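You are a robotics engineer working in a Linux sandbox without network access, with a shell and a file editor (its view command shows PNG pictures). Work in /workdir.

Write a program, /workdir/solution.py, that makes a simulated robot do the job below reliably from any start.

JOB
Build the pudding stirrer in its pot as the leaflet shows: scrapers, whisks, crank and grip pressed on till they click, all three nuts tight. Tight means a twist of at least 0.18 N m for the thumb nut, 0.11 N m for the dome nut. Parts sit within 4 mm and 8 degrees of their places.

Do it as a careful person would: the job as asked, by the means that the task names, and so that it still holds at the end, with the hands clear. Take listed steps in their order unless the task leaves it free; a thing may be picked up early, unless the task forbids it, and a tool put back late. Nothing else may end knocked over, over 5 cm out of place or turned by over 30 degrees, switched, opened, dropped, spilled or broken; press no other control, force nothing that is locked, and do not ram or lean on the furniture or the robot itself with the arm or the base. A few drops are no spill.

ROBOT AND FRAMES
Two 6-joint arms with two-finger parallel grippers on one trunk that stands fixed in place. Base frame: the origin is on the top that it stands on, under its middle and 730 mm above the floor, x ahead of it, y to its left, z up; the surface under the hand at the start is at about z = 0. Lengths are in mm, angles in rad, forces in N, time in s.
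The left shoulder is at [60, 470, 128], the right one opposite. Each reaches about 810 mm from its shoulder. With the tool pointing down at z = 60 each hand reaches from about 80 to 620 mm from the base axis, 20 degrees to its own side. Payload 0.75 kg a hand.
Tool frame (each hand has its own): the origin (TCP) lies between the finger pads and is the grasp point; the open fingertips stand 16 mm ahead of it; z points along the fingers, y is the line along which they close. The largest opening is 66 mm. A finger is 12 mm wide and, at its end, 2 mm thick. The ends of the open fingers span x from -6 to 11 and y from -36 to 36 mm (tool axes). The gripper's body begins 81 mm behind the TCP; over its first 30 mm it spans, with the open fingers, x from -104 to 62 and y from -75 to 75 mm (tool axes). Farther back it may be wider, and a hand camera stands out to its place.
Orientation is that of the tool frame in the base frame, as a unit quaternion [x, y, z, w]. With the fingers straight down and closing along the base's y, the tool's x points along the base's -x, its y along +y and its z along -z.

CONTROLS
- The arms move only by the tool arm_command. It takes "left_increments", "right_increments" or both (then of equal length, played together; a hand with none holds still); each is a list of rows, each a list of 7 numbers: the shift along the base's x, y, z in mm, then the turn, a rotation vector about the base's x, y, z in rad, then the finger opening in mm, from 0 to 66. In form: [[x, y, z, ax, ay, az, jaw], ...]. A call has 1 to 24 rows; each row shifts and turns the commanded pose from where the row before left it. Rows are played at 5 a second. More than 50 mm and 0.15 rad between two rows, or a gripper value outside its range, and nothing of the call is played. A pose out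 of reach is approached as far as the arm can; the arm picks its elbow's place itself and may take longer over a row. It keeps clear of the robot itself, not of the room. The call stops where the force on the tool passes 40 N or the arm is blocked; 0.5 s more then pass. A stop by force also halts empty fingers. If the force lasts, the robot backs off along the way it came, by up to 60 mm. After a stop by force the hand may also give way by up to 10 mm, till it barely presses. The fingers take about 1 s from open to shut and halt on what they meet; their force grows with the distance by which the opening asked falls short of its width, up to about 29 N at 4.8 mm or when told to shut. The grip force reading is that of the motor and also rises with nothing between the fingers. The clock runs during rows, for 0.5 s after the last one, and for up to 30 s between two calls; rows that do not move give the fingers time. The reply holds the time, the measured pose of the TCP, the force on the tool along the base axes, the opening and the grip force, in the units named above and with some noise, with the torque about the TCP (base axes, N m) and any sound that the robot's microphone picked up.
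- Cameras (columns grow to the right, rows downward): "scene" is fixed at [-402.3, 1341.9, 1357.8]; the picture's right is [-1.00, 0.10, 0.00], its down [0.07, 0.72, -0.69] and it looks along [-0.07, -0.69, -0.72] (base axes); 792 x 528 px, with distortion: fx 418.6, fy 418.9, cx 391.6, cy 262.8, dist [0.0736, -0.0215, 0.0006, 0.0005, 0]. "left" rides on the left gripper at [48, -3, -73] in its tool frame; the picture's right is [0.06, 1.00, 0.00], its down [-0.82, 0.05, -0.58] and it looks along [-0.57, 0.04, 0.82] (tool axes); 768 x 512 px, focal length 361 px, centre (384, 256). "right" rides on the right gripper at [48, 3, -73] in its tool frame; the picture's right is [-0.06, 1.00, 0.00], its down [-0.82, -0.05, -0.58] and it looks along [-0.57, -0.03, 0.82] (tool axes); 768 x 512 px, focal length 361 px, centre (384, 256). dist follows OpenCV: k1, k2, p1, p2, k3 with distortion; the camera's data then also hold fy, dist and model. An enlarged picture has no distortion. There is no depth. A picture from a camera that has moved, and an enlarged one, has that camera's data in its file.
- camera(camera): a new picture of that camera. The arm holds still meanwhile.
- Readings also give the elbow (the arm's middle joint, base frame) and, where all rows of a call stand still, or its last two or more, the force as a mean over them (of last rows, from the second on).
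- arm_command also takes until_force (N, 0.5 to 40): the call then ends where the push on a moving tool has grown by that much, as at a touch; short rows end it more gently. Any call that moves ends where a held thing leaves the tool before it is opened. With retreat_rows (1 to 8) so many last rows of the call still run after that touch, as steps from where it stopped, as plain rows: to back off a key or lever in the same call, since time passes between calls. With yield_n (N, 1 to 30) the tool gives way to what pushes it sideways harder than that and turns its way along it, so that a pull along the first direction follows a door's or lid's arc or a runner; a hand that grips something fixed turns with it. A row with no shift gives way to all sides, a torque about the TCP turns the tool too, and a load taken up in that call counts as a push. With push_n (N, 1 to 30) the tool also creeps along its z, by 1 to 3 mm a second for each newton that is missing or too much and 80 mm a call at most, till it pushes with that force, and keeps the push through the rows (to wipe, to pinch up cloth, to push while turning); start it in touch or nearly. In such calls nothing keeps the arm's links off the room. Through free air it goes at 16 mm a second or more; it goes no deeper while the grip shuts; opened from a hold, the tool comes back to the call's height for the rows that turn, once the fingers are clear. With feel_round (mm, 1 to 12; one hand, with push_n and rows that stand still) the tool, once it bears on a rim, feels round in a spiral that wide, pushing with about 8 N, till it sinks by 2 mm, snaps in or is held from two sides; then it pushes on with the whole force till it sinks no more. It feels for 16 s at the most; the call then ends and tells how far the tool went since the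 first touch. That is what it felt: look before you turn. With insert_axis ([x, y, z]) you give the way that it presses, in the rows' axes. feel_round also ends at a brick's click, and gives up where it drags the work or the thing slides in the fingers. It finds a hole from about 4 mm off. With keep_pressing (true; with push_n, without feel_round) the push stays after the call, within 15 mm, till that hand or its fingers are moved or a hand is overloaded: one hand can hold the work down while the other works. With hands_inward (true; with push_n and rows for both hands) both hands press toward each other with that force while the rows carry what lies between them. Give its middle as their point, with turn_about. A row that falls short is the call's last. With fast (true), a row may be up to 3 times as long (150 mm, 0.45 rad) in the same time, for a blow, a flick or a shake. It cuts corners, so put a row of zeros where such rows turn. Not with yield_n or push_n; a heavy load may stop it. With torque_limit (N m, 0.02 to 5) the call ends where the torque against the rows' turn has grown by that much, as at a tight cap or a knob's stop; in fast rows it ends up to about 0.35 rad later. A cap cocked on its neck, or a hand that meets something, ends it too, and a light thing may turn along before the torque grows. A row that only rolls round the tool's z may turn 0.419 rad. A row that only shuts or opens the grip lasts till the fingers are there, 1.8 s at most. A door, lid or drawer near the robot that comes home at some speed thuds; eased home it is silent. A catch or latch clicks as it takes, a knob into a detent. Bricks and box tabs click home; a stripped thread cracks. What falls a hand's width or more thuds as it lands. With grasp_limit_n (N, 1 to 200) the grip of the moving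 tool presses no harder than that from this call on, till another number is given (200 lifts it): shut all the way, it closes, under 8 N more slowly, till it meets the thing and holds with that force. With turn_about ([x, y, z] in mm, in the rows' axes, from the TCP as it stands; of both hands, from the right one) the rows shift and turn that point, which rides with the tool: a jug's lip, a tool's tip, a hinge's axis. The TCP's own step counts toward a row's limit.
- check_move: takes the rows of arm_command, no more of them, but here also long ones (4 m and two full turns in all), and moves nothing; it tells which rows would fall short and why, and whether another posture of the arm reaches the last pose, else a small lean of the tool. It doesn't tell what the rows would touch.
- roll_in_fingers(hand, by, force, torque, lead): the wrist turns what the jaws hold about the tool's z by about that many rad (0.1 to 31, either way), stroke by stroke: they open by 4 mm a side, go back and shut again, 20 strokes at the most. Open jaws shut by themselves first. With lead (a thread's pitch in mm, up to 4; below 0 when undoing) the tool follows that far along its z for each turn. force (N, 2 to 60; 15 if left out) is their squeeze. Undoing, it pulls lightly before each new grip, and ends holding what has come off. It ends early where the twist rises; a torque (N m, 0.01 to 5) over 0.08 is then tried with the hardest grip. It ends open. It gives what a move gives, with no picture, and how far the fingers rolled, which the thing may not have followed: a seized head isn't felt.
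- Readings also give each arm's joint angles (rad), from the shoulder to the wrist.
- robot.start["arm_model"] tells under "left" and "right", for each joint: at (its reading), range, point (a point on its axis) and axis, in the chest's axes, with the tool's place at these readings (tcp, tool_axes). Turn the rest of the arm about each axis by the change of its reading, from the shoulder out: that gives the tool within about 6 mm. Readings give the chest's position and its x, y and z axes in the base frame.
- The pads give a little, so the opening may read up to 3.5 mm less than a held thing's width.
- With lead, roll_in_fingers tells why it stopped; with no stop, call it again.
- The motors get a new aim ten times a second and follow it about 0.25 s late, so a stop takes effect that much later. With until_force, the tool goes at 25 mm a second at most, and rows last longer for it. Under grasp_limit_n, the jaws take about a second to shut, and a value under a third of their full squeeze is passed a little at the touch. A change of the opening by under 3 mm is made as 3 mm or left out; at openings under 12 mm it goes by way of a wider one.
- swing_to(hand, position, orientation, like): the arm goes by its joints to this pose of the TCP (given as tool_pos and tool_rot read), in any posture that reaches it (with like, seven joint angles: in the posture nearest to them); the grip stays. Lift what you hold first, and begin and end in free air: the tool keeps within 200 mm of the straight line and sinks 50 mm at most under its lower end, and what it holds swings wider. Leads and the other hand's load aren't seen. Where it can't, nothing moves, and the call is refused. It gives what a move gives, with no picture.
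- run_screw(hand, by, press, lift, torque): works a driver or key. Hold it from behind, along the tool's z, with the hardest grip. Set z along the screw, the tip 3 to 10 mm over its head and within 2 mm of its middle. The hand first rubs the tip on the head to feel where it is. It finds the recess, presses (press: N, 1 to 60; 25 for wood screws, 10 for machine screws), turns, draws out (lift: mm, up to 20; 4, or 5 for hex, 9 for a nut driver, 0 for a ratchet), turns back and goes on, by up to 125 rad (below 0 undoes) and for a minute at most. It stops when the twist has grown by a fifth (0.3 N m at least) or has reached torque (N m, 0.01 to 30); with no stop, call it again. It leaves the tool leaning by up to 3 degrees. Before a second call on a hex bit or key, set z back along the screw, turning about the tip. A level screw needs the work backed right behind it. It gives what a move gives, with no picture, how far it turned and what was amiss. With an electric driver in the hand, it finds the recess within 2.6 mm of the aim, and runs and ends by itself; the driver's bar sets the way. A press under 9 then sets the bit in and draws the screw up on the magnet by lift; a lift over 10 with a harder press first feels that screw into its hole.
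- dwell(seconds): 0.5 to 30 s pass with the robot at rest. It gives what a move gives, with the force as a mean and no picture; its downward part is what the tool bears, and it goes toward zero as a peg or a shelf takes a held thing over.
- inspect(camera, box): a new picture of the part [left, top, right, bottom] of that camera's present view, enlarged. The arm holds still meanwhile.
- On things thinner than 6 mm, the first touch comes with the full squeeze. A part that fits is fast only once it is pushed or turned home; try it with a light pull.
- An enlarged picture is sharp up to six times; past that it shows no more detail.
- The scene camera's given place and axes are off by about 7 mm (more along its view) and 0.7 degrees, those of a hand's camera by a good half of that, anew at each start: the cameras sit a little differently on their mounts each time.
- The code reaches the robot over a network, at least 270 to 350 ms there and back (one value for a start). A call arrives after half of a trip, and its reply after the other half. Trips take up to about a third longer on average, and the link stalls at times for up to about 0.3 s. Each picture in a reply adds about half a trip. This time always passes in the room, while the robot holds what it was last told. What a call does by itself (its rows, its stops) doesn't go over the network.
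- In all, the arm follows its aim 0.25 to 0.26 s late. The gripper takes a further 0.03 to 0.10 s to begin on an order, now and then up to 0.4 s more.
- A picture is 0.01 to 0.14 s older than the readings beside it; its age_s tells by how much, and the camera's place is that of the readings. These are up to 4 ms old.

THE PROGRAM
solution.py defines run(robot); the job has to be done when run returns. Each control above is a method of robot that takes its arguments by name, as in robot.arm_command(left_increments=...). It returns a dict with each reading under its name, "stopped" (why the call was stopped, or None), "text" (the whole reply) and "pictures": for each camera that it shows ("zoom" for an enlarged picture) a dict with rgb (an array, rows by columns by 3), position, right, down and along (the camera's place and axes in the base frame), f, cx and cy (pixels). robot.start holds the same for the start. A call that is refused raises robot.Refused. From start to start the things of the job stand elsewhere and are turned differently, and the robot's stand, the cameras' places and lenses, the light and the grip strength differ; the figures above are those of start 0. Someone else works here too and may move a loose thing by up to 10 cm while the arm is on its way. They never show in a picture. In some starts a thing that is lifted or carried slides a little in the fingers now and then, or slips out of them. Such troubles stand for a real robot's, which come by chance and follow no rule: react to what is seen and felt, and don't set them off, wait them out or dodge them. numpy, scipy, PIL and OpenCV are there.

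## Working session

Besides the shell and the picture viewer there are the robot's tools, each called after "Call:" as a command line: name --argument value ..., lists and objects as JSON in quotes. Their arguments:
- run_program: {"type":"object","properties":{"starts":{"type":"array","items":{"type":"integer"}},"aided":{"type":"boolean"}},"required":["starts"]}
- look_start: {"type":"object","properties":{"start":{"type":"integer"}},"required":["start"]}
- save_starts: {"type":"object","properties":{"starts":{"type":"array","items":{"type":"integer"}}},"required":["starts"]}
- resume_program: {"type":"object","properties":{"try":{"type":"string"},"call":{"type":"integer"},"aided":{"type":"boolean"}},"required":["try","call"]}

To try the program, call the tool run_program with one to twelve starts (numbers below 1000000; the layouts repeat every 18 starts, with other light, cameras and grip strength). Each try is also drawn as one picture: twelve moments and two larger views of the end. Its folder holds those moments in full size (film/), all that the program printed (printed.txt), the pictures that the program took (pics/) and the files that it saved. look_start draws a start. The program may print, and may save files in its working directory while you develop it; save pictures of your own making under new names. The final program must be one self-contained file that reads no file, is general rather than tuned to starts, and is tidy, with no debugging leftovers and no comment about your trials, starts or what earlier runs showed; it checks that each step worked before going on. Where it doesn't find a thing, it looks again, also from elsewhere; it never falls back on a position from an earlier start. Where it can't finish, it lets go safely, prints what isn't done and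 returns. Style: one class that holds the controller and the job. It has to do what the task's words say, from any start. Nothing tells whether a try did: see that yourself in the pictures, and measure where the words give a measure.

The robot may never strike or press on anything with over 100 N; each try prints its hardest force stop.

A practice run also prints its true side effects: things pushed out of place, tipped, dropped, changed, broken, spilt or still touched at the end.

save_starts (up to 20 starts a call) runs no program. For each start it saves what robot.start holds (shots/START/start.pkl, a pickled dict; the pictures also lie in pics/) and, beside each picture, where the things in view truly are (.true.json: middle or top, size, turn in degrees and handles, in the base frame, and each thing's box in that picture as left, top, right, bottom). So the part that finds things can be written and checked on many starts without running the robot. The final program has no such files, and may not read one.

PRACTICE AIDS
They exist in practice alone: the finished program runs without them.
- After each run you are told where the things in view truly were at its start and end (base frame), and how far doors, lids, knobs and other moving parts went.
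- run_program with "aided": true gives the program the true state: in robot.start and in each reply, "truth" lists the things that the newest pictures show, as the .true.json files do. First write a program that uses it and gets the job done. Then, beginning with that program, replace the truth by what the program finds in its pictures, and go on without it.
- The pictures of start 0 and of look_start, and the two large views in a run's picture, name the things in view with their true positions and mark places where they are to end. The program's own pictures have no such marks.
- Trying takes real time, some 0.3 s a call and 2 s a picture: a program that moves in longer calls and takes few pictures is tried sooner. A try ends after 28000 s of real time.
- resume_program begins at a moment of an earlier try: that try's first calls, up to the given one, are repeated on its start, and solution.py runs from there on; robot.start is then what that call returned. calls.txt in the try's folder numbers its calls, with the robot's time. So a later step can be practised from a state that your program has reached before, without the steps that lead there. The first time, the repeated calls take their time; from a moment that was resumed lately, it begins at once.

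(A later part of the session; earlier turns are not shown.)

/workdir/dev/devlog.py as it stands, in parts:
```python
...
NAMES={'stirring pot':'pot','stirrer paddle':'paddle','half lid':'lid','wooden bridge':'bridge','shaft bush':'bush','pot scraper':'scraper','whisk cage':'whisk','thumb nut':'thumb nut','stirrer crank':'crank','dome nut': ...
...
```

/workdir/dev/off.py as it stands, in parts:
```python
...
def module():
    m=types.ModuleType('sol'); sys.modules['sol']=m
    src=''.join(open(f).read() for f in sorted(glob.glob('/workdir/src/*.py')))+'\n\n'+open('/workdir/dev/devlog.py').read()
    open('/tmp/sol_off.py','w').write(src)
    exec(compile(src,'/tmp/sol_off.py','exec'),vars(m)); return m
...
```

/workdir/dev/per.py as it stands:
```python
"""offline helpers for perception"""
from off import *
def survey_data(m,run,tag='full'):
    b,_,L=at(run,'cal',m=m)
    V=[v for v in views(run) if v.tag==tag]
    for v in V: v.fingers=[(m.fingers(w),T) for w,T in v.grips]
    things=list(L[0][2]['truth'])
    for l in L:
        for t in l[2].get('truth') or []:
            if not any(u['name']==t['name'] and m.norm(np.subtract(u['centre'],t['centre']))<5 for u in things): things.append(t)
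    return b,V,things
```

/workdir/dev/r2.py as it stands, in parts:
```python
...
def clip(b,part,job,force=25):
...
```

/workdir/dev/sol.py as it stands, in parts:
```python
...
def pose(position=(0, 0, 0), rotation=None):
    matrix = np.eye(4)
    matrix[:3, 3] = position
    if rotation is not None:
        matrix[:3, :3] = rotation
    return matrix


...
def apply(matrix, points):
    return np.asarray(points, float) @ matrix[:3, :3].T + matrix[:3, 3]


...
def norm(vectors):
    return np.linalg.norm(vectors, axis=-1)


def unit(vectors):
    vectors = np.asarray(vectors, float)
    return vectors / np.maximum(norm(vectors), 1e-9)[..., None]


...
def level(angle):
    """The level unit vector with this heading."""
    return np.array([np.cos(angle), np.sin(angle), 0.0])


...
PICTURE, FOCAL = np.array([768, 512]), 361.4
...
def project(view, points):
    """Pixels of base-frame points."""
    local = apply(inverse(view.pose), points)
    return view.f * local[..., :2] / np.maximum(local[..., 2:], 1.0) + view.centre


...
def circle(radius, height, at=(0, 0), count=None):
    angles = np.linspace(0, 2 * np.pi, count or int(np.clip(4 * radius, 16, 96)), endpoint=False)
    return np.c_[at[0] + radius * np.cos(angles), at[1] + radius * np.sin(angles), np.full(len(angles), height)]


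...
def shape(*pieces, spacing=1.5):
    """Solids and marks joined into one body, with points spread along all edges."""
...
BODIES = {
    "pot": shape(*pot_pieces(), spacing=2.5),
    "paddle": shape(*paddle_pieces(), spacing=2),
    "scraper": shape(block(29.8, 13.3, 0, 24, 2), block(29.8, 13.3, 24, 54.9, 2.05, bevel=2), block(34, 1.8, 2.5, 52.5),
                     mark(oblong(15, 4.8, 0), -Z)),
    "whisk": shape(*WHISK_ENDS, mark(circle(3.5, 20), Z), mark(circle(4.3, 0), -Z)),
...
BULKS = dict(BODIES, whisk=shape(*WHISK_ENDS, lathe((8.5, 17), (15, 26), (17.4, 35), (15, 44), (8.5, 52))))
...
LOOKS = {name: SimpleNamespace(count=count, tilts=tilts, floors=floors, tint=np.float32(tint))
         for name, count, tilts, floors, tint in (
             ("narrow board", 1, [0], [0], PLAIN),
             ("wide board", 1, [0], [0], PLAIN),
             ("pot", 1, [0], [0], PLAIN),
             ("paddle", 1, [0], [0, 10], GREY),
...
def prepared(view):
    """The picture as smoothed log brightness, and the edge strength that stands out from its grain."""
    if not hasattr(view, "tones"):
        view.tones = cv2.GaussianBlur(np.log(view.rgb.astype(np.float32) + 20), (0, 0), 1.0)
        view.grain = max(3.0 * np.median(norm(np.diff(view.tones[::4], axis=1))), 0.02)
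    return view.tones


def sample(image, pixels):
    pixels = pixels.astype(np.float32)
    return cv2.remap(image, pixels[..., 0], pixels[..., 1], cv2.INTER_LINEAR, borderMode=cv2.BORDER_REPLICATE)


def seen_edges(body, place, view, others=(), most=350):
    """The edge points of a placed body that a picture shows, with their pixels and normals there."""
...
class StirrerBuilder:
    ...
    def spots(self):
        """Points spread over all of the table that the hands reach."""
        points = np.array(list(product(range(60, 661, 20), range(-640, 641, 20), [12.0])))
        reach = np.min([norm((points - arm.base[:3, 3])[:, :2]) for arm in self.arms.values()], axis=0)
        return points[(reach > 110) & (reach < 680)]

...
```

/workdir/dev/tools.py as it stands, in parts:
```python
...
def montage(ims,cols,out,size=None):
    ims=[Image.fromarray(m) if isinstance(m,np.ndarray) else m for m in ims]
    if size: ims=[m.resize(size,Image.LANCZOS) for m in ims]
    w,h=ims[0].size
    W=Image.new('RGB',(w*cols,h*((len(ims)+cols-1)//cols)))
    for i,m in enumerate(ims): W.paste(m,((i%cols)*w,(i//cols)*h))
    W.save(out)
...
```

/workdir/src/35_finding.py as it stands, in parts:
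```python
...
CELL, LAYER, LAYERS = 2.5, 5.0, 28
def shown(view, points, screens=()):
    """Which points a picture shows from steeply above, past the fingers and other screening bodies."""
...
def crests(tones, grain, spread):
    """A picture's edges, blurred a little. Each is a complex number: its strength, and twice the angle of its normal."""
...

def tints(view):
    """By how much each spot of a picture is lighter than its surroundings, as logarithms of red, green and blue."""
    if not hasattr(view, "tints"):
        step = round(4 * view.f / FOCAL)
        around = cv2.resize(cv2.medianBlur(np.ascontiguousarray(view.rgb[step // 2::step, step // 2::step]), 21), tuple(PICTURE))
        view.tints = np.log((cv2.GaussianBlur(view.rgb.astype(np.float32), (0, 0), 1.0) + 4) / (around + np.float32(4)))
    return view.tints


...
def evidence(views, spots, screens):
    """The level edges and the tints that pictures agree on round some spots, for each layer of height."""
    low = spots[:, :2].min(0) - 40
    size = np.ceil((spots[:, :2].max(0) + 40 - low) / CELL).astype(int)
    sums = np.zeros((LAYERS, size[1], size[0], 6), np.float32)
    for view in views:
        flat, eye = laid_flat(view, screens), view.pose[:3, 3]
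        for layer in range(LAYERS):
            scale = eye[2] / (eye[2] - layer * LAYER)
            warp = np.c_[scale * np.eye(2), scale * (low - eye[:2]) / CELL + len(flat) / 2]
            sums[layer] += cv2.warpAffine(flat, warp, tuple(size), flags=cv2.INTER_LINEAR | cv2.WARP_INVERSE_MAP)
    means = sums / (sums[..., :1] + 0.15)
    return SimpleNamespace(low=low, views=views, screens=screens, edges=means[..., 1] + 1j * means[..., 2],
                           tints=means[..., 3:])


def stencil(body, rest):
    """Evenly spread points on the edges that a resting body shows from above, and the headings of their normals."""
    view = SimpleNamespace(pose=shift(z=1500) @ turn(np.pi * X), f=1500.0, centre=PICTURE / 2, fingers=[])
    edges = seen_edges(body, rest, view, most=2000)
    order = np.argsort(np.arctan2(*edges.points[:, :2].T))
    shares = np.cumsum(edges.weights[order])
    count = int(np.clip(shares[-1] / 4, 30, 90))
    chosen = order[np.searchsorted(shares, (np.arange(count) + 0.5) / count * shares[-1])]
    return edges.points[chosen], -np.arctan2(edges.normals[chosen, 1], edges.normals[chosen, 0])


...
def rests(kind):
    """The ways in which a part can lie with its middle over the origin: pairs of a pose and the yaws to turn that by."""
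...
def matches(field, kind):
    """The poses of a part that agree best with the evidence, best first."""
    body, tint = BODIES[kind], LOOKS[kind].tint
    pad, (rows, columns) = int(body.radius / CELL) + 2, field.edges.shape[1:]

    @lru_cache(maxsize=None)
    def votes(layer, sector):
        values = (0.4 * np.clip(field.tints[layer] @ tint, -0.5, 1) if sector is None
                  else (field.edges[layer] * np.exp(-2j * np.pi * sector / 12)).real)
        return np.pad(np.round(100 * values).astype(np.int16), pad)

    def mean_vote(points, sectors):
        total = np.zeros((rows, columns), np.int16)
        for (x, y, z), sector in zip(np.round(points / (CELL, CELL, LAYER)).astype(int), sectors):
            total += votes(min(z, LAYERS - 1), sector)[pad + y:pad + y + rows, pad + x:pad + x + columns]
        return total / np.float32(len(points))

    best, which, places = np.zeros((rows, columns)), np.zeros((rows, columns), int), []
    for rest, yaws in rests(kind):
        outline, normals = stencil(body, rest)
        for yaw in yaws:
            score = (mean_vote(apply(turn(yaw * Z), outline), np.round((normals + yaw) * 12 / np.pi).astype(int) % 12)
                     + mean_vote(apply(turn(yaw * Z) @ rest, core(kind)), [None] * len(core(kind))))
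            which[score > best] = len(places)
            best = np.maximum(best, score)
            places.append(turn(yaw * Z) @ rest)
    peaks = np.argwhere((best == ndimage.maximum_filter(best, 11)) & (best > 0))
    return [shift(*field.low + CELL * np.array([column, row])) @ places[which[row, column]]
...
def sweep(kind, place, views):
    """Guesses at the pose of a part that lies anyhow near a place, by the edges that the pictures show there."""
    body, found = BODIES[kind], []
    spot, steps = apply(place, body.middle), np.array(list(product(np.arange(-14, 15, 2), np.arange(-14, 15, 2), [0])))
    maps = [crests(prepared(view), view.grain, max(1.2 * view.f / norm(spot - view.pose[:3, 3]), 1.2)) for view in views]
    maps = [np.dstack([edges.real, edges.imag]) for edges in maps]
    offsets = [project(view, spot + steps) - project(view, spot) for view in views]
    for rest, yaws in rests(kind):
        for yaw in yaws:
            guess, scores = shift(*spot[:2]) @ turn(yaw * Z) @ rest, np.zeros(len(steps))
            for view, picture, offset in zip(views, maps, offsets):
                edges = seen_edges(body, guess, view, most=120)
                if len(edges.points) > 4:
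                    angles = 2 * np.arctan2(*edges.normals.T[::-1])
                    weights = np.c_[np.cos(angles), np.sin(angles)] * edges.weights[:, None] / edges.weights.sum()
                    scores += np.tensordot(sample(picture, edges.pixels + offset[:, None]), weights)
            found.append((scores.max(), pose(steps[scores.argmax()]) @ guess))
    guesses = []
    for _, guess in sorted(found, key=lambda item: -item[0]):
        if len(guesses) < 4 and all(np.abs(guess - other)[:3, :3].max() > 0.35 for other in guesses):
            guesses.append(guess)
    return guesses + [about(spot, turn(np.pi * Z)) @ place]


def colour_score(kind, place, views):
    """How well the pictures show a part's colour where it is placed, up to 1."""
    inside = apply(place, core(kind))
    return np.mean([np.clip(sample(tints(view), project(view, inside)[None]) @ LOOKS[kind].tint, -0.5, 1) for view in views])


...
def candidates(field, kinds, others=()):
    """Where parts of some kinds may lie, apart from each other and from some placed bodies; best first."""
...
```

Call:
run_program --starts '[0,1,2,3,5,6,7,8]' --aided true

```text
start 0: the program ran to its end; ended at 541 s after 225 calls; force stops 0; side effects: none; picture: runs/037_start0/film.png
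truly, at the start (base frame, mm): stirring pot middle [405.0, 119.0, 52.0], turned -88.0 degrees; stirrer paddle middle [435.0, 390.0, 71.0], turned -45.0 degrees; half lid middle [424.0, -177.0, 22.0], turned 0.0 degrees; half lid middle [494.0, -340.0, 21.0], turned 131.0 degrees; wooden bridge middle [370.0, -92.0, 24.0], turned 0.0 degrees; shaft bush middle [314.0, -388.0, 11.0], turned -147.0 degrees; pot scraper middle [240.0, 444.0, 17.0], turned -31.0 degrees; whisk cage middle [330.0, 410.0, 41.0], turned -90.0 degrees; thumb nut middle [330.0, 330.0, 17.0], turned -90.0 degrees; pot scraper middle [227.0, 253.0, 7.0], turned -103.0 degrees; whisk cage middle [295.0, 540.0, 27.0], turned -5.0 degrees; thumb nut middle [248.0, 306.0, 17.0], turned -25.0 degrees; stirrer crank middle [299.0, -190.0, 27.0], turned -90.0 degrees; dome nut middle [181.0, -313.0, 10.0], turned 26.0 degrees; wooden grip middle [379.0, -319.0, 22.0], turned 104.0 degrees; bridge board middle [369.0, -192.0, 9.0], turned -90.0 degrees
truly, at the end (base frame, mm): stirring pot middle [405.0, 119.0, 52.0], turned -88.0 degrees; stirrer paddle middle [435.0, 390.0, 71.0], turned -45.0 degrees; half lid middle [424.0, -177.0, 22.0], turned 0.0 degrees; half lid middle [494.0, -340.0, 21.0], turned 131.0 degrees; wooden bridge middle [370.0, -92.0, 24.0], turned 0.0 degrees; shaft bush middle [314.0, -388.0, 11.0], turned -147.0 degrees; pot scraper middle [240.0, 444.0, 17.0], turned -31.0 degrees; whisk cage middle [330.0, 410.0, 41.0], turned -90.0 degrees; thumb nut middle [330.0, 330.0, 17.0], turned -90.0 degrees; pot scraper middle [227.0, 253.0, 7.0], turned -103.0 degrees; whisk cage middle [295.0, 540.0, 27.0], turned -5.0 degrees; thumb nut middle [248.0, 306.0, 17.0],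 turned -25.0 degrees; stirrer crank middle [299.0, -190.0, 27.0], turned -90.0 degrees; dome nut middle [181.0, -313.0, 10.0], turned 26.0 degrees; wooden grip middle [379.0, -319.0, 22.0], turned 104.0 degrees; paddle board middle [365.0, 410.0, 5.0], turned -90.0 degrees

start 1: the program ran to its end; ended at 546 s after 229 calls; force stops 0; side effects: none; picture: runs/037_start1/film.png
truly, at the start (base frame, mm): stirring pot middle [365.0, 115.0, 52.0], turned -90.0 degrees; stirrer paddle middle [435.0, 390.0, 71.0], turned -45.0 degrees; half lid middle [414.0, -162.0, 22.0], turned 1.0 degrees; half lid middle [449.0, -313.0, 22.0], turned -82.0 degrees; wooden bridge middle [357.0, -78.0, 24.0], turned 1.0 degrees; shaft bush middle [279.0, -368.0, 11.0], turned -145.0 degrees; pot scraper middle [252.0, 476.0, 17.0], turned -36.0 degrees; whisk cage middle [330.0, 410.0, 41.0], turned -90.0 degrees; thumb nut middle [291.0, 342.0, 17.0], turned 35.0 degrees; pot scraper middle [283.0, 299.0, 17.0], turned 156.0 degrees; whisk cage middle [324.0, 563.0, 17.0], turned 31.0 degrees; thumb nut middle [160.0, 261.0, 7.0], turned -101.0 degrees; stirrer crank middle [289.0, -178.0, 27.0], turned -89.0 degrees; dome nut middle [169.0, -296.0, 10.0], turned 179.0 degrees; wooden grip middle [631.0, -236.0, 12.0], turned -21.0 degrees; bridge board middle [359.0, -178.0, 9.0], turned -89.0 degrees
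truly, at the end (base frame, mm): stirring pot middle [365.0, 115.0, 52.0], turned -90.0 degrees; stirrer paddle middle [435.0, 390.0, 71.0], turned -45.0 degrees; half lid middle [414.0, -162.0, 22.0], turned 1.0 degrees; half lid middle [449.0, -313.0, 22.0], turned -82.0 degrees; wooden bridge middle [357.0, -78.0, 24.0], turned 1.0 degrees; shaft bush middle [279.0, -368.0, 11.0], turned -145.0 degrees; pot scraper middle [252.0, 476.0, 17.0], turned -36.0 degrees; whisk cage middle [330.0, 410.0, 41.0], turned -90.0 degrees; thumb nut middle [291.0, 342.0, 17.0], turned 35.0 degrees; pot scraper middle [283.0, 299.0, 17.0], turned 156.0 degrees; whisk cage middle [324.0, 563.0, 17.0], turned 31.0 degrees; stirrer crank middle [289.0, -178.0, 27.0], turned -89.0 degrees; dome nut middle [169.0, -296.0, 10.0], turned 179.0 degrees; wooden grip middle [631.0, -236.0, 12.0], turned -21.0 degrees; paddle board middle [365.0, 410.0, 5.0], turned -90.0 degrees; bridge board middle [359.0, -178.0, 9.0], turned -89.0 degrees

start 2: the program ran to its end; ended at 546 s after 229 calls; force stops 0; side effects: none; picture: runs/037_start2/film.png
truly, at the start (base frame, mm): stirring pot middle [365.0, -85.0, 52.0], turned -90.0 degrees; stirrer paddle middle [435.0, 190.0, 71.0], turned -45.0 degrees; half lid middle [420.0, -374.0, 22.0], turned 0.0 degrees; half lid middle [489.0, -479.0, 22.0], turned -174.0 degrees; wooden bridge middle [365.0, -290.0, 24.0], turned 0.0 degrees; shaft bush middle [360.0, -556.0, 11.0], turned -142.0 degrees; pot scraper middle [357.0, 384.0, 7.0], turned 65.0 degrees; whisk cage middle [330.0, 210.0, 41.0], turned -90.0 degrees; thumb nut middle [330.0, 130.0, 17.0], turned -90.0 degrees; pot scraper middle [226.0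, 55.0, 12.0], turned 161.0 degrees; whisk cage middle [151.0, 116.0, 17.0], turned -34.0 degrees; stirrer crank middle [295.0, -388.0, 27.0], turned -90.0 degrees; dome nut middle [440.0, -560.0, 10.0], turned 76.0 degrees; wooden grip middle [243.0, -498.0, 23.0], turned 119.0 degrees; bridge board middle [365.0, -390.0, 9.0], turned -90.0 degrees; paddle board middle [365.0, 210.0, 5.0], turned -90.0 degrees
truly, at the end (base frame, mm): stirring pot middle [365.0, -85.0, 52.0], turned -90.0 degrees; stirrer paddle middle [435.0, 190.0, 71.0], turned -45.0 degrees; half lid middle [420.0, -374.0, 22.0], turned 0.0 degrees; half lid middle [489.0, -479.0, 22.0], turned -174.0 degrees; wooden bridge middle [365.0, -290.0, 24.0], turned 0.0 degrees; shaft bush middle [360.0, -556.0, 11.0], turned -142.0 degrees; pot scraper middle [357.0, 384.0, 7.0], turned 65.0 degrees; whisk cage middle [330.0, 210.0, 41.0], turned -90.0 degrees; thumb nut middle [330.0, 130.0, 17.0], turned -90.0 degrees; pot scraper middle [226.0, 55.0, 12.0], turned 161.0 degrees; whisk cage middle [151.0, 116.0, 17.0], turned -34.0 degrees; thumb nut middle [191.0, 315.0, 7.0], turned -173.0 degrees; stirrer crank middle [295.0, -388.0, 27.0], turned -90.0 degrees; dome nut middle [440.0, -560.0, 10.0], turned 76.0 degrees; wooden grip middle [243.0, -498.0, 23.0], turned 119.0 degrees; bridge board middle [365.0, -390.0, 9.0], turned -90.0 degrees

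start 3: the program ran to its end; ended at 542 s after 226 calls; force stops 0; side effects: none; picture: runs/037_start3/film.png
truly, at the start (base frame, mm): stirring pot middle [365.0, -35.0, 52.0], turned -90.0 degrees; stirrer paddle middle [435.0, 240.0, 71.0], turned -45.0 degrees; half lid middle [420.0, -324.0, 22.0], turned 0.0 degrees; half lid middle [420.0, -422.0, 22.0], turned 0.0 degrees; wooden bridge middle [365.0, -240.0, 24.0], turned 0.0 degrees; shaft bush middle [335.0, -528.0, 11.0], turned -107.0 degrees; pot scraper middle [493.0, 58.0, 7.0], turned 112.0 degrees; whisk cage middle [330.0, 260.0, 41.0], turned -90.0 degrees; thumb nut middle [330.0, 180.0, 17.0], turned -90.0 degrees; pot scraper middle [342.0, 400.0, 14.0], turned 167.0 degrees; whisk cage middle [175.0, 172.0, 17.0], turned -147.0 degrees; thumb nut middle [313.0, 438.0, 7.0], turned -9.0 degrees; stirrer crank middle [295.0, -338.0, 27.0], turned -90.0 degrees; dome nut middle [253.0, -287.0, 20.0], turned 145.0 degrees; wooden grip middle [420.0, -490.0, 18.0], turned -46.0 degrees; paddle board middle [365.0, 260.0, 5.0], turned -90.0 degrees
truly, at the end (base frame, mm): stirring pot middle [365.0, -35.0, 52.0], turned -90.0 degrees; stirrer paddle middle [435.0, 240.0, 71.0], turned -45.0 degrees; half lid middle [420.0, -324.0, 22.0], turned 0.0 degrees; half lid middle [420.0, -422.0, 22.0], turned 0.0 degrees; wooden bridge middle [365.0, -240.0, 24.0], turned 0.0 degrees; shaft bush middle [335.0, -528.0, 11.0], turned -107.0 degrees; pot scraper middle [493.0, 58.0, 7.0], turned 112.0 degrees; whisk cage middle [330.0, 260.0, 41.0], turned -90.0 degrees; thumb nut middle [330.0, 180.0, 17.0], turned -90.0 degrees; pot scraper middle [342.0, 400.0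, 14.0], turned 167.0 degrees; whisk cage middle [175.0, 172.0, 17.0], turned -147.0 degrees; thumb nut middle [313.0, 438.0, 7.0], turned -9.0 degrees; stirrer crank middle [295.0, -338.0, 27.0], turned -90.0 degrees; dome nut middle [253.0, -287.0, 20.0], turned 145.0 degrees; wooden grip middle [420.0, -490.0, 18.0], turned -46.0 degrees; bridge board middle [365.0, -340.0, 9.0], turned -90.0 degrees

start 5: the program did not end by itself; ended at 194 s after 92 calls; force stops 0; side effects: none; picture: runs/037_start5/film.png
truly, at the start (base frame, mm): stirring pot middle [371.0, -86.0, 52.0], turned -90.0 degrees; stirrer paddle middle [435.0, 190.0, 71.0], turned -45.0 degrees; half lid middle [420.0, -374.0, 22.0], turned 0.0 degrees; half lid middle [477.0, -554.0, 19.0], turned -14.0 degrees; wooden bridge middle [365.0, -290.0, 24.0], turned 0.0 degrees; shaft bush middle [355.0, -471.0, 21.0], turned 11.0 degrees; pot scraper middle [245.0, 211.0, 17.0], turned 42.0 degrees; whisk cage middle [330.0, 210.0, 41.0], turned -90.0 degrees; thumb nut middle [330.0, 130.0, 17.0], turned -90.0 degrees; pot scraper middle [227.0, 92.0, 17.0], turned -44.0 degrees; whisk cage middle [264.0, 372.0, 16.0], turned 169.0 degrees; thumb nut middle [486.0, -67.0, 7.0], turned -3.0 degrees; stirrer crank middle [295.0, -388.0, 27.0], turned -90.0 degrees; dome nut middle [329.0, -559.0, 10.0], turned -76.0 degrees; wooden grip middle [294.0, -568.0, 12.0], turned -86.0 degrees; bridge board middle [365.0, -390.0, 9.0], turned -90.0 degrees
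truly, at the end (base frame, mm): stirring pot middle [371.0, -86.0, 52.0], turned -90.0 degrees; stirrer paddle middle [435.0, 190.0, 71.0], turned -45.0 degrees; half lid middle [420.0, -374.0, 22.0], turned 0.0 degrees; half lid middle [477.0, -554.0, 19.0], turned -14.0 degrees; wooden bridge middle [365.0, -290.0, 24.0], turned 0.0 degrees; shaft bush middle [355.0, -471.0, 21.0], turned 11.0 degrees; pot scraper middle [245.0, 211.0, 17.0], turned 42.0 degrees; whisk cage middle [330.0, 210.0, 41.0], turned -90.0 degrees; thumb nut middle [330.0, 130.0, 17.0], turned -90.0 degrees; pot scraper middle [227.0, 92.0, 17.0], turned -44.0 degrees; whisk cage middle [264.0, 372.0, 16.0], turned 169.0 degrees; thumb nut middle [486.0, -67.0, 7.0], turned -3.0 degrees; stirrer crank middle [295.0, -388.0, 27.0], turned -90.0 degrees; dome nut middle [329.0, -559.0, 10.0], turned -76.0 degrees; wooden grip middle [294.0, -568.0, 12.0], turned -86.0 degrees; paddle board middle [365.0, 210.0, 5.0], turned -90.0 degrees

start 6: the program did not end by itself; ended at 202 s after 90 calls; force stops 0; side effects: none; picture: runs/037_start6/film.png
truly, at the start (base frame, mm): stirring pot middle [389.0, -81.0, 52.0], turned -90.0 degrees; stirrer paddle middle [435.0, 190.0, 71.0], turned -45.0 degrees; half lid middle [411.0, -369.0, 22.0], turned 2.0 degrees; half lid middle [441.0, -508.0, 22.0], turned -147.0 degrees; wooden bridge middle [353.0, -286.0, 24.0], turned 2.0 degrees; shaft bush middle [320.0, -582.0, 11.0], turned 157.0 degrees; pot scraper middle [318.0, 350.0, 13.0], turned 90.0 degrees; whisk cage middle [330.0, 210.0, 41.0], turned -90.0 degrees; thumb nut middle [330.0, 130.0, 17.0], turned -90.0 degrees; pot scraper middle [230.0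, 125.0, 17.0], turned -44.0 degrees; thumb nut middle [259.0, 339.0, 17.0], turned 56.0 degrees; stirrer crank middle [286.0, -387.0, 27.0], turned -88.0 degrees; dome nut middle [187.0, -309.0, 15.0], turned 140.0 degrees; wooden grip middle [275.0, -548.0, 12.0], turned -60.0 degrees; paddle board middle [365.0, 210.0, 5.0], turned -90.0 degrees; stirrer leaflet middle [637.0, -85.0, 133.0], turned -90.0 degrees
truly, at the end (base frame, mm): stirring pot middle [389.0, -81.0, 52.0], turned -90.0 degrees; stirrer paddle middle [435.0, 190.0, 71.0], turned -45.0 degrees; half lid middle [411.0, -369.0, 22.0], turned 2.0 degrees; half lid middle [441.0, -508.0, 22.0], turned -147.0 degrees; wooden bridge middle [353.0, -286.0, 24.0], turned 2.0 degrees; pot scraper middle [318.0, 350.0, 13.0], turned 90.0 degrees; whisk cage middle [330.0, 210.0, 41.0], turned -90.0 degrees; thumb nut middle [330.0, 130.0, 17.0], turned -90.0 degrees; pot scraper middle [230.0, 125.0, 17.0], turned -44.0 degrees; whisk cage middle [259.0, 285.0, 27.0], turned -24.0 degrees; stirrer crank middle [286.0, -387.0, 27.0], turned -88.0 degrees; dome nut middle [187.0, -309.0, 15.0], turned 140.0 degrees; wooden grip middle [275.0, -548.0, 12.0], turned -60.0 degrees; paddle board middle [365.0, 210.0, 5.0], turned -90.0 degrees; bridge board middle [356.0, -386.0, 9.0], turned -88.0 degrees

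start 7: the program ran to its end; ended at 574 s after 234 calls; force stops 0; side effects: none; picture: runs/037_start7/film.png
truly, at the start (base frame, mm): stirring pot middle [381.0, 106.0, 52.0], turned -88.0 degrees; stirrer paddle middle [435.0, 390.0, 71.0], turned -45.0 degrees; half lid middle [420.0, -174.0, 22.0], turned 0.0 degrees; half lid middle [420.0, -272.0, 22.0], turned 0.0 degrees; wooden bridge middle [365.0, -90.0, 24.0], turned 0.0 degrees; shaft bush middle [224.0, -322.0, 21.0], turned 170.0 degrees; pot scraper middle [167.0, 322.0, 7.0], turned -6.0 degrees; whisk cage middle [330.0, 410.0, 41.0], turned -90.0 degrees; thumb nut middle [330.0, 330.0, 17.0], turned -90.0 degrees; pot scraper middle [177.0, 253.0, 7.0], turned 102.0 degrees; whisk cage middle [261.0, 532.0, 27.0], turned -163.0 degrees; thumb nut middle [206.0, 565.0, 7.0], turned 172.0 degrees; stirrer crank middle [295.0, -188.0, 27.0], turned -90.0 degrees; dome nut middle [377.0, -371.0, 10.0], turned 58.0 degrees; wooden grip middle [161.0, -113.0, 12.0], turned -122.0 degrees; bridge board middle [365.0, -190.0, 9.0], turned -90.0 degrees
truly, at the end (base frame, mm): stirring pot middle [381.0, 106.0, 52.0], turned -88.0 degrees; stirrer paddle middle [435.0, 390.0, 71.0], turned -45.0 degrees; half lid middle [420.0, -174.0, 22.0], turned 0.0 degrees; half lid middle [420.0, -272.0, 22.0], turned 0.0 degrees; wooden bridge middle [365.0, -90.0, 24.0], turned 0.0 degrees; shaft bush middle [224.0, -322.0, 21.0], turned 170.0 degrees; pot scraper middle [167.0, 322.0, 7.0], turned -6.0 degrees; whisk cage middle [330.0, 410.0, 41.0], turned -90.0 degrees; thumb nut middle [330.0, 330.0, 17.0], turned -90.0 degrees; pot scraper middle [177.0, 253.0,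 7.0], turned 102.0 degrees; whisk cage middle [261.0, 532.0, 27.0], turned -163.0 degrees; thumb nut middle [206.0, 565.0, 7.0], turned 172.0 degrees; stirrer crank middle [295.0, -188.0, 27.0], turned -90.0 degrees; dome nut middle [377.0, -371.0, 10.0], turned 58.0 degrees; wooden grip middle [161.0, -113.0, 12.0], turned -122.0 degrees; paddle board middle [365.0, 410.0, 5.0], turned -90.0 degrees

start 8: the program ran to its end; ended at 558 s after 229 calls; force stops 0; side effects: none; picture: runs/037_start8/film.png
truly, at the start (base frame, mm): stirring pot middle [395.0, -81.0, 52.0], turned -85.0 degrees; stirrer paddle middle [435.0, 190.0, 71.0], turned -45.0 degrees; half lid middle [420.0, -374.0, 22.0], turned 0.0 degrees; half lid middle [515.0, -477.0, 22.0], turned 16.0 degrees; wooden bridge middle [365.0, -290.0, 24.0], turned 0.0 degrees; shaft bush middle [327.0, -583.0, 11.0], turned -72.0 degrees; pot scraper middle [324.0, 369.0, 7.0], turned 109.0 degrees; whisk cage middle [281.0, 269.0, 27.0], turned -60.0 degrees; thumb nut middle [330.0, 130.0, 17.0], turned -90.0 degrees; pot scraper middle [271.0, 158.0, 17.0], turned -24.0 degrees; whisk cage middle [173.0, 327.0, 17.0], turned -150.0 degrees; thumb nut middle [194.0, 97.0, 7.0], turned -167.0 degrees; stirrer crank middle [295.0, -388.0, 27.0], turned -90.0 degrees; dome nut middle [183.0, -503.0, 10.0], turned 148.0 degrees; wooden grip middle [240.0, -501.0, 22.0], turned -112.0 degrees; bridge board middle [365.0, -390.0, 9.0], turned -90.0 degrees
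truly, at the end (base frame, mm): stirring pot middle [395.0, -81.0, 52.0], turned -85.0 degrees; stirrer paddle middle [435.0, 190.0, 71.0], turned -45.0 degrees; half lid middle [420.0, -374.0, 22.0], turned 0.0 degrees; half lid middle [515.0, -477.0, 22.0], turned 16.0 degrees; wooden bridge middle [365.0, -290.0, 24.0], turned 0.0 degrees; shaft bush middle [327.0, -583.0, 11.0], turned -72.0 degrees; pot scraper middle [324.0, 369.0, 7.0], turned 109.0 degrees; whisk cage middle [281.0, 269.0, 27.0], turned -60.0 degrees; thumb nut middle [330.0, 130.0, 17.0], turned -90.0 degrees; pot scraper middle [271.0, 158.0, 17.0], turned -24.0 degrees; thumb nut middle [194.0, 97.0, 7.0], turned -167.0 degrees; stirrer crank middle [295.0, -388.0, 27.0], turned -90.0 degrees; dome nut middle [183.0, -503.0, 10.0], turned 148.0 degrees; wooden grip middle [240.0, -501.0, 22.0], turned -112.0 degrees; bridge board middle [365.0, -390.0, 9.0], turned -90.0 degrees; paddle board middle [365.0, 210.0, 5.0], turned -90.0 degrees
```

```bash
cd /workdir; for s in 5 6; do tail -n 12 runs/037_start$s/printed.txt | cut -c1-220; done; grep -h -E "SURVEY|TROUBLE|search" runs/037_start*/out.txt | cut -c1-700
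```

```text
[88 190s] SURVEY 321s [('pot', 399, 119, 52, 0, 5), ('paddle', 432, 389, 73, 0, 3), ('bridge', 366, -93, 24, 2, 4), ('lid', 420, -178, 25, 1, 4), ('lid', 488, -342, 25, 13, 5), ('crank', 295, -190, 28, 1, 4), ('scraper', 225, 252, 5, 89, 2), ('scraper', 239, 443, 17, 88, 1), ('thumb nut', 328, 329, 17, 3, 2), ('thumb nut', 245, 306, 16, 2, 3), ('bush', 308, -390, 1, 2, 6), ('dome nut', 176, -314, 10, 0, 5), ('whisk', 293, 539, 24, 97, 1), ('whisk', 327, 409, 42, 0, 2), ('grip', 374, -320, 24, 83, 4)]
[93 201s] SURVEY 330s [('pot', 371, 114, 52, 0, 6), ('paddle', 443, 388, 71, 0, 8), ('bridge', 361, -81, 24, 1, 5), ('lid', 451, -316, 25, 2, 3), ('lid', 418, -164, 24, 0, 4), ('crank', 293, -179, 28, 0, 3), ('scraper', 261, 475, 18, 88, 9), ('scraper', 290, 297, 17, 88, 7), ('thumb nut', 298, 341, 17, 2, 7), ('thumb nut', 167, 261, 7, 4, 7), ('bush', 282, -369, 12, 0, 3), ('dome nut', 172, -297, 11, 0, 3), ('whisk', 334, 561, 16, 92, 9), ('whisk', 338, 408, 42, 0, 8), ('grip', 635, -240, 12, 83, 5)]
[93 202s] SURVEY 296s [('pot', 370, -85, 52, 0, 5), ('paddle', 440, 191, 71, 0, 4), ('bridge', 370, -290, 26, 0, 4), ('lid', 426, -374, 24, 0, 5), ('lid', 496, -480, 23, 1, 6), ('crank', 300, -389, 27, 0, 5), ('scraper', 360, 385, 7, 90, 3), ('scraper', 231, 55, 11, 78, 4), ('thumb nut', 335, 130, 17, 2, 4), ('thumb nut', 194, 316, 6, 8, 230), ('bush', 366, -558, 10, 4, 6), ('dome nut', 446, -561, 10, 1, 6), ('whisk', 155, 116, 15, 89, 3), ('whisk', 334, 210, 42, 0, 4), ('grip', 249, -500, 25, 85, 6)]
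[89 192s] SURVEY 325s [('pot', 369, -34, 52, 0, 4), ('paddle', 438, 240, 71, 0, 2), ('bridge', 369, -238, 24, 14, 4), ('lid', 425, -324, 23, 1, 5), ('lid', 425, -422, 24, 0, 5), ('crank', 299, -338, 28, 3, 4), ('scraper', 342, 400, 16, 97, 0), ('scraper', 496, 59, 6, 90, 3), ('thumb nut', 333, 180, 17, 2, 3), ('thumb nut', 315, 439, 7, 5, 1), ('bush', 341, -529, 10, 0, 5), ('dome nut', 258, -287, 20, 1, 4), ('whisk', 178, 172, 18, 89, 2), ('whisk', 332, 260, 43, 0, 2), ('grip', 425, -490, 18, 108, 4)]
[94 209s] SURVEY 308s [('pot', 383, 103, 52, 0, 3), ('paddle', 438, 386, 70, 0, 5), ('bridge', 364, -92, 24, 7, 2), ('lid', 418, -178, 23, 0, 4), ('lid', 418, -276, 22, 0, 4), ('crank', 293, -190, 28, 0, 3), ('scraper', 178, 251, 10, 89, 1), ('scraper', 169, 321, 9, 89, 1), ('thumb nut', 332, 327, 17, 4, 3), ('thumb nut', 210, 564, 8, 5, 3), ('bush', 221, -324, 22, 2, 3), ('dome nut', 373, -374, 11, 1, 5), ('whisk', 265, 530, 28, 90, 4), ('whisk', 333, 407, 43, 0, 4), ('grip', 159, -115, 15, 86, 2)]
[90 199s] SURVEY 327s [('pot', 398, -80, 51, 0, 3), ('paddle', 436, 190, 71, 0, 1), ('bridge', 366, -289, 27, 8, 1), ('lid', 421, -373, 25, 0, 1), ('lid', 517, -476, 22, 0, 1), ('crank', 296, -387, 31, 5, 1), ('scraper', 273, 156, 14, 83, 2), ('scraper', 324, 370, 8, 88, 0), ('thumb nut', 331, 130, 17, 5, 1), ('thumb nut', 195, 97, 9, 3, 0), ('bush', 329, -583, 12, 3, 2), ('dome nut', 185, -503, 12, 2, 1), ('whisk', 171, 325, 17, 87, 2), ('whisk', 284, 273, 18, 106, 4), ('grip', 242, -501, 25, 83, 2)]
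```

```bash
cd /workdir && free -m; nproc; cat /sys/fs/cgroup/memory.max /sys/fs/cgroup/memory.events /sys/fs/cgroup/memory.peak /sys/fs/cgroup/cpu.max 2>&1; ls -la runs/037_start5; cat runs/037_start5/out.txt | cut -c1-200; tail -3 runs/037_start5/calls.txt | cut -c1-200; df -h /workdir | tail -1; du -sh runs; python3 -c "
import numpy,cv2;print(numpy.__version__,cv2.__version__,cv2.getNumThreads())"; env | grep -i thread
```

```text
               total        used        free      shared  buff/cache   available
Mem:            3984         373        3432          13         402        3611
Swap:              0           0           0
2
cat: /sys/fs/cgroup/memory.max: No such file or directory
cat: /sys/fs/cgroup/memory.events: No such file or directory
cat: /sys/fs/cgroup/memory.peak: No such file or directory
cat: /sys/fs/cgroup/cpu.max: No such file or directory
total 2044
drwxr-xr-x  4 agent agent    4096 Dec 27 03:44 .
drwxr-xr-x 64 agent agent    4096 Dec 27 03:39 ..
-rw-r--r--  1 agent agent    1845 Jan  1  1970 calls.txt
drwxr-xr-x  2 agent agent    4096 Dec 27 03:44 film
-rw-r--r--  1 agent agent 1460887 Jan  1  1970 film.png
-rw-r--r--  1 agent agent  361753 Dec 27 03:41 log.pkl
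-rw-r--r--  1 agent agent     366 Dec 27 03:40 out.txt
drwxr-xr-x  2 agent agent    4096 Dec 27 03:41 pics
-rw-r--r--  1 agent agent       0 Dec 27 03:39 printed.txt
-rw-r--r--  1 agent agent  114958 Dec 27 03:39 solution.py
-rw-r--r--  1 agent agent  120927 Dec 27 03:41 views.pkl
[58 124s] calibrated on 103 pairs of pictures to 0.43 px
[58 124s] left off [ 0.91  0.11 -0.2  -2.98 -1.49  1.1 ] mount [ 50.44  -1.16 -71.25] [-0.59 -0.35 -0.06] base [ 59.99 470.49 127.58] [ 0.06 -0.34 -0.01]
[58 124s] right off [-0.78 -0.65 -0.12  2.1  -1.09  0.2 ] mount [ 47.46   1.8  -73.38] [0.15 0.13 0.04] base [  60.2  -470.29  127.82] [-0.05  0.34 -0.  ]
90 191.8 s arm_command
91 193.4 s arm_command
92 193.7 s camera
/dev/vda        252G  3.4G   78G   5% /
1.8G	runs
2.3.5 4.12.0 2
```

```bash
cd /workdir && python3 - <<'E'
p='src/35_finding.py'; s=open(p).read()
a=s.index('def tints('); b=s.index('def stencil(')
s=s[:a]+'''def tints(view, pixels):
    """By how much some pixels are lighter than their surroundings, as logarithms of red, green and blue."""
    step = round(4 * view.f / FOCAL)
    if not hasattr(view, "around"):
        coarse = np.ascontiguousarray(view.rgb[step // 2::step, step // 2::step])
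        view.around = cv2.medianBlur(coarse, 21).astype(np.float32)
    here = np.maximum(np.exp(sample(prepared(view), pixels)) - 20, 0)
    return np.log((here + 4) / (sample(view.around, pixels / step - 0.5) + 4))


def laid_flat(view, screens):
    """A picture laid flat on the table round the spot under the camera: its weight there, its edges and its tints."""
    half, eye = 160, view.pose[:3, 3]
    plane = pose((*(eye[:2] - half * CELL), 0)) @ np.diag([CELL / 2, CELL / 2, 1, 1])
    pixels = project(view, apply(plane, np.mgrid[:4 * half, :4 * half, :1].T[0])).clip(-9, 999)
    coarse = apply(plane, np.mgrid[:half // 2, :half // 2, :1].T.reshape(-1, 3) * 8 + (3, 3, 12))
    seen = ndimage.binary_erosion(shown(view, coarse, screens).reshape(half // 2, -1))
    weight = (seen * unit(eye - coarse)[:, 2].reshape(seen.shape) ** 4).repeat(4, 0).repeat(4, 1).astype(np.float32)
    edges = crests(sample(prepared(view), pixels), 1.5 * view.grain, 1.4)[::2, ::2]
    edges -= ndimage.gaussian_filter(edges * weight, 7) / (ndimage.gaussian_filter(weight, 7) + 0.001)
    return np.dstack([np.ones_like(weight), edges.real, edges.imag, tints(view, pixels[::2, ::2])]) * weight[..., None]


def evidence(views, spots, screens):
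    """The level edges and the tints that pictures agree on round some spots, for each layer of height."""
    low = spots[:, :2].min(0) - 40
    size = np.ceil((spots[:, :2].max(0) + 40 - low) / CELL).astype(int)
    flats, layers = [laid_flat(view, screens) for view in views], []
    for layer in range(LAYERS):
        sums = np.zeros((size[1], size[0], 6), np.float32)
        for flat, eye in zip(flats, (view.pose[:3, 3] for view in views)):
            scale = eye[2] / (eye[2] - layer * LAYER)
            warp = np.c_[scale * np.eye(2), scale * (low - eye[:2]) / CELL + len(flat) / 2]
            sums += cv2.warpAffine(flat, warp, tuple(size), flags=cv2.INTER_LINEAR | cv2.WARP_INVERSE_MAP)
        layers.append(np.round(50 * sums[..., 1:] / (sums[..., :1] + 0.15)).clip(-127, 127).astype(np.int8))
    return SimpleNamespace(low=low, views=views, screens=screens, percents=layers)


'''+s[b:]
s=s.replace("field.edges.shape[1:]","field.layers[0].shape[:2]").replace("percents=layers","layers=layers")
s=s.replace('''        values = (0.4 * np.clip(field.tints[layer] @ tint, -0.5, 1) if sector is None
                  else (field.edges[layer] * np.exp(-2j * np.pi * sector / 12)).real)
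        return np.pad(np.round(100 * values).astype(np.int16), pad)
''','''        values = (0.4 * np.clip(field.layers[layer][..., 2:] @ tint, -25, 50) if sector is None
                  else field.layers[layer][..., :2] @ np.float32(level(np.pi * sector / 6)[:2]))
        return np.pad(np.round(values).clip(-127, 127).astype(np.int8), pad)
''')
s=s.replace('''    """The level edges and the tints that pictures agree on round some spots, for each layer of height."""''','''    """The level edges and the tints that pictures agree on round some spots, in fiftieths, for each layer of height."""''')
s=s.replace('''    maps = [crests(prepared(view), view.grain, max(1.2 * view.f / norm(spot - view.pose[:3, 3]), 1.2)) for view in views]
    maps = [np.dstack([edges.real, edges.imag]) for edges in maps]
    offsets = [project(view, spot + steps) - project(view, spot) for view in views]
''','''    maps, offsets = [], []
    for view in views:
        scale, centre = view.f / norm(spot - view.pose[:3, 3]), project(view, spot)
        span, step = 1.5 * (body.radius + 25) * scale, max(scale / 2, 1.0)
        window = centre + np.mgrid[-span:span:step, -span:span:step].T
        edges = crests(sample(prepared(view), window), view.grain * step ** 0.5, max(1.2 * scale / step, 1.2))
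        maps.append((np.dstack([edges.real, edges.imag]), step))
        offsets.append(project(view, spot + steps) - centre - window[0, 0])
''')
s=s.replace('''            for view, picture, offset in zip(views, maps, offsets):''','''            for view, (picture, step), offset in zip(views, maps, offsets):''').replace("sample(picture, edges.pixels + offset[:, None])","sample(picture, (edges.pixels + offset[:, None]) / step)")
s=s.replace("sample(tints(view), project(view, inside)[None]) @","tints(view, project(view, inside)[None]) @")
s=s.replace("    for rest, yaws in rests(kind):\n        outline","    for rest, yaws in rests(kind):\n        outline")
open(p,'w').write(s)
E
python3 /tmp/f.py
cat > dev/evalp.py <<'E'
import sys,time; sys.path.insert(0,'/workdir/dev')
from per import *
m=module(); m.fit_shape=m._fit
for run in sys.argv[1:]:
    b,V,things=survey_data(m,run); S=b.spots(); t0=time.time()
    F=m.evidence(V,S,b.fixtures); out=[]; found=[]; ims=[]
    for k,L in list(m.LOOKS.items())[2:]:
        body=m.BODIES[k]; T=[t for t in things if m.NAMES.get(t['name'])==k]
        R=m.candidates(F,[k],found); txt=[]
        for f in R[:L.count]:
            p=f.place; found.append((m.BULKS[k],p))
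            t=min(T,key=lambda t:m.norm(m.apply(p,body.middle)-t['centre'])); bad=m.norm((m.apply(p,body.middle)-t['centre'])[:2])>12
            txt.append('%s%.0f%s'%('WRONG' if bad else '',100*f.score,'T' if abs(np.degrees(np.arccos(p[2,2]))-t['tilt'])>8 else ''))
        if k=='pot': F=m.evidence(V,S,b.fixtures+found)
        out.append('%s %s|%.0f'%(k[:4],','.join(txt),100*R[L.count].score if R[L.count:] else 0))
    print(run[-2:],'%.0fs'%(time.time()-t0),' '.join(out),flush=True)
E
export OPENBLAS_NUM_THREADS=1; ls -d runs/036* | xargs -n5 -P2 python3 dev/evalp.py
```

```text
imports 79 peak 79 cpu 0.4
module 103 peak 103 cpu 0.6
data 15 130 peak 130 cpu 0.7
evidence 272 peak 285 cpu 4.3
pot 273 peak 300 cpu 5.0
boards 273 peak 300 cpu 5.9
evidence 313 peak 325 cpu 9.0
paddle 313 peak 325 cpu 10.0
bridge 313 peak 325 cpu 10.5
lid 313 peak 325 cpu 11.2
crank 313 peak 325 cpu 11.7
scraper 313 peak 325 cpu 15.3
thumb nut 313 peak 325 cpu 17.1
bush 313 peak 325 cpu 20.1
dome nut 313 peak 325 cpu 22.2
whisk 313 peak 325 cpu 26.3
grip 313 peak 325 cpu 29.0
31 24s pot 67|29 padd 100|41 brid 86|38 lid 83,80|32 cran 94|43 scra 120,110|55 thum 118,114|77 bush 110|84 dome 120|97 whis 96,96|0 grip 109|63
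19 26s pot 64|27 padd 88|39 brid 75|36 lid 75,74|41 cran 88|45 scra 123,99|50 thum 116,116|59 bush 114|62 dome 123|102 whis 104,103|0 grip 98|77
32 25s pot 71|22 padd 87|46 brid 79|41 lid 88,83|43 cran 100|53 scra WRONG98T,94|83 thum 127,121|56 bush 107|81 dome 117|90 whis 109,101|68 grip 73|58
27 26s pot 61|22 padd 94|45 brid 78|47 lid 84,82|41 cran 101|58 scra 104,103|61 thum 122,112|64 bush 103|70 dome 116|84 whis 91,88|44 grip 111|65
33 24s pot 67|25 padd 96|41 brid 77|0 lid 87,78|0 cran 90|46 scra 116,101|53 thum 122,119|58 bush 108|90 dome 121|94 whis 111,100|75 grip 72|62
28 26s pot 70|20 padd 88|34 brid 82|46 lid 87,84|30 cran 99|0 scra 116,109T|50 thum 125,124|62 bush 115|79 dome 116|90 whis 105,82T|0 grip 89|60
34 25s pot 72|28 padd 106|43 brid 76|32 lid 80,79|29 cran 103|78 scra 104,96|54 thum 125,123|76 bush 106|96 dome 120|97 whis 107,98|78 grip 82|62
29 25s pot 68|20 padd 90|40 brid 81|45 lid 85,85|47 cran 109|48 scra 109,106|54 thum 119,115|65 bush 101|77 dome 115|83 whis 94,94|52 grip 97|77
35 23s pot 62|17 padd 87|33 brid 83|30 lid 86,85|30 cran 95|48 scra 96,89|50 thum 123,116|49 bush 104|64 dome 116|96 whis 104T,93|0 grip 77|62
30 24s pot 50|18 padd 102|41 brid 67|32 lid 80,79|0 cran 95|48 scra 111,103|53 thum 119,109|65 bush 96|83 dome 112|94 whis 110,100|0 grip 96|48
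```

```bash
cd /workdir && cat > /tmp/d.py <<'E'
import sys,time; sys.path.insert(0,'/workdir/dev')
from per import *
m=module(); m.fit_shape=m._fit
b,V,things=survey_data(m,'runs/036_start32'); S=b.spots(); F=m.evidence(V,S,b.fixtures); body=m.BODIES['scraper']
print([t for t in things if 'scraper' in t['name']]); ims=[]
for f in m.candidates(F,['scraper'])[:3]:
    c=m.apply(f.place,body.middle); print(c,f.place[:3,2],f.score)
    W=sorted((v for v in V if m.shown(v,c[None],b.fixtures)[0]),key=lambda v:m.norm(v.pose[:3,3]-c))[:4]; print(len(W))
    while len(W)<4: W.append(W[-1])
    for v in W:
        u=m.project(v,c).astype(int); im=cv2.resize(np.pad(v.rgb,((60,60),(60,60),(0,0)))[u[1]:u[1]+120,u[0]:u[0]+120],None,fx=2.5,fy=2.5)
        for q in (m.seen_edges(body,f.place,v).pixels-u+60.5)*2.5: cv2.circle(im,q.astype(int),1,(0,255,255))
        ims.append(im)
montage(ims,4,'pics/w1.png')
E
python3 /tmp/d.py
```

```text
[{'name': 'pot scraper', 'centre': [149.0, 334.0, 7.0], 'size': [30.0, 13.0, 55.0], 'yaw': -92.0, 'tilt': 90, 'foot_top_z': [0.0, 13.0]}, {'name': 'pot scraper', 'centre': [157.0, 287.0, 7.0], 'size': [30.0, 13.0, 55.0], 'yaw': 21.0, 'tilt': 90, 'foot_top_z': [0.0, 13.0]}]
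[132.46 315.65  37.55] [-0.04  0.02  1.  ] 0.9843543175036538
3
[154.62 285.6    5.67] [ 0.36 -0.93 -0.04] 0.9377023913863369
3
[146.68 332.96   5.83] [-1.    0.02  0.03] 0.8346655126119025
3
```

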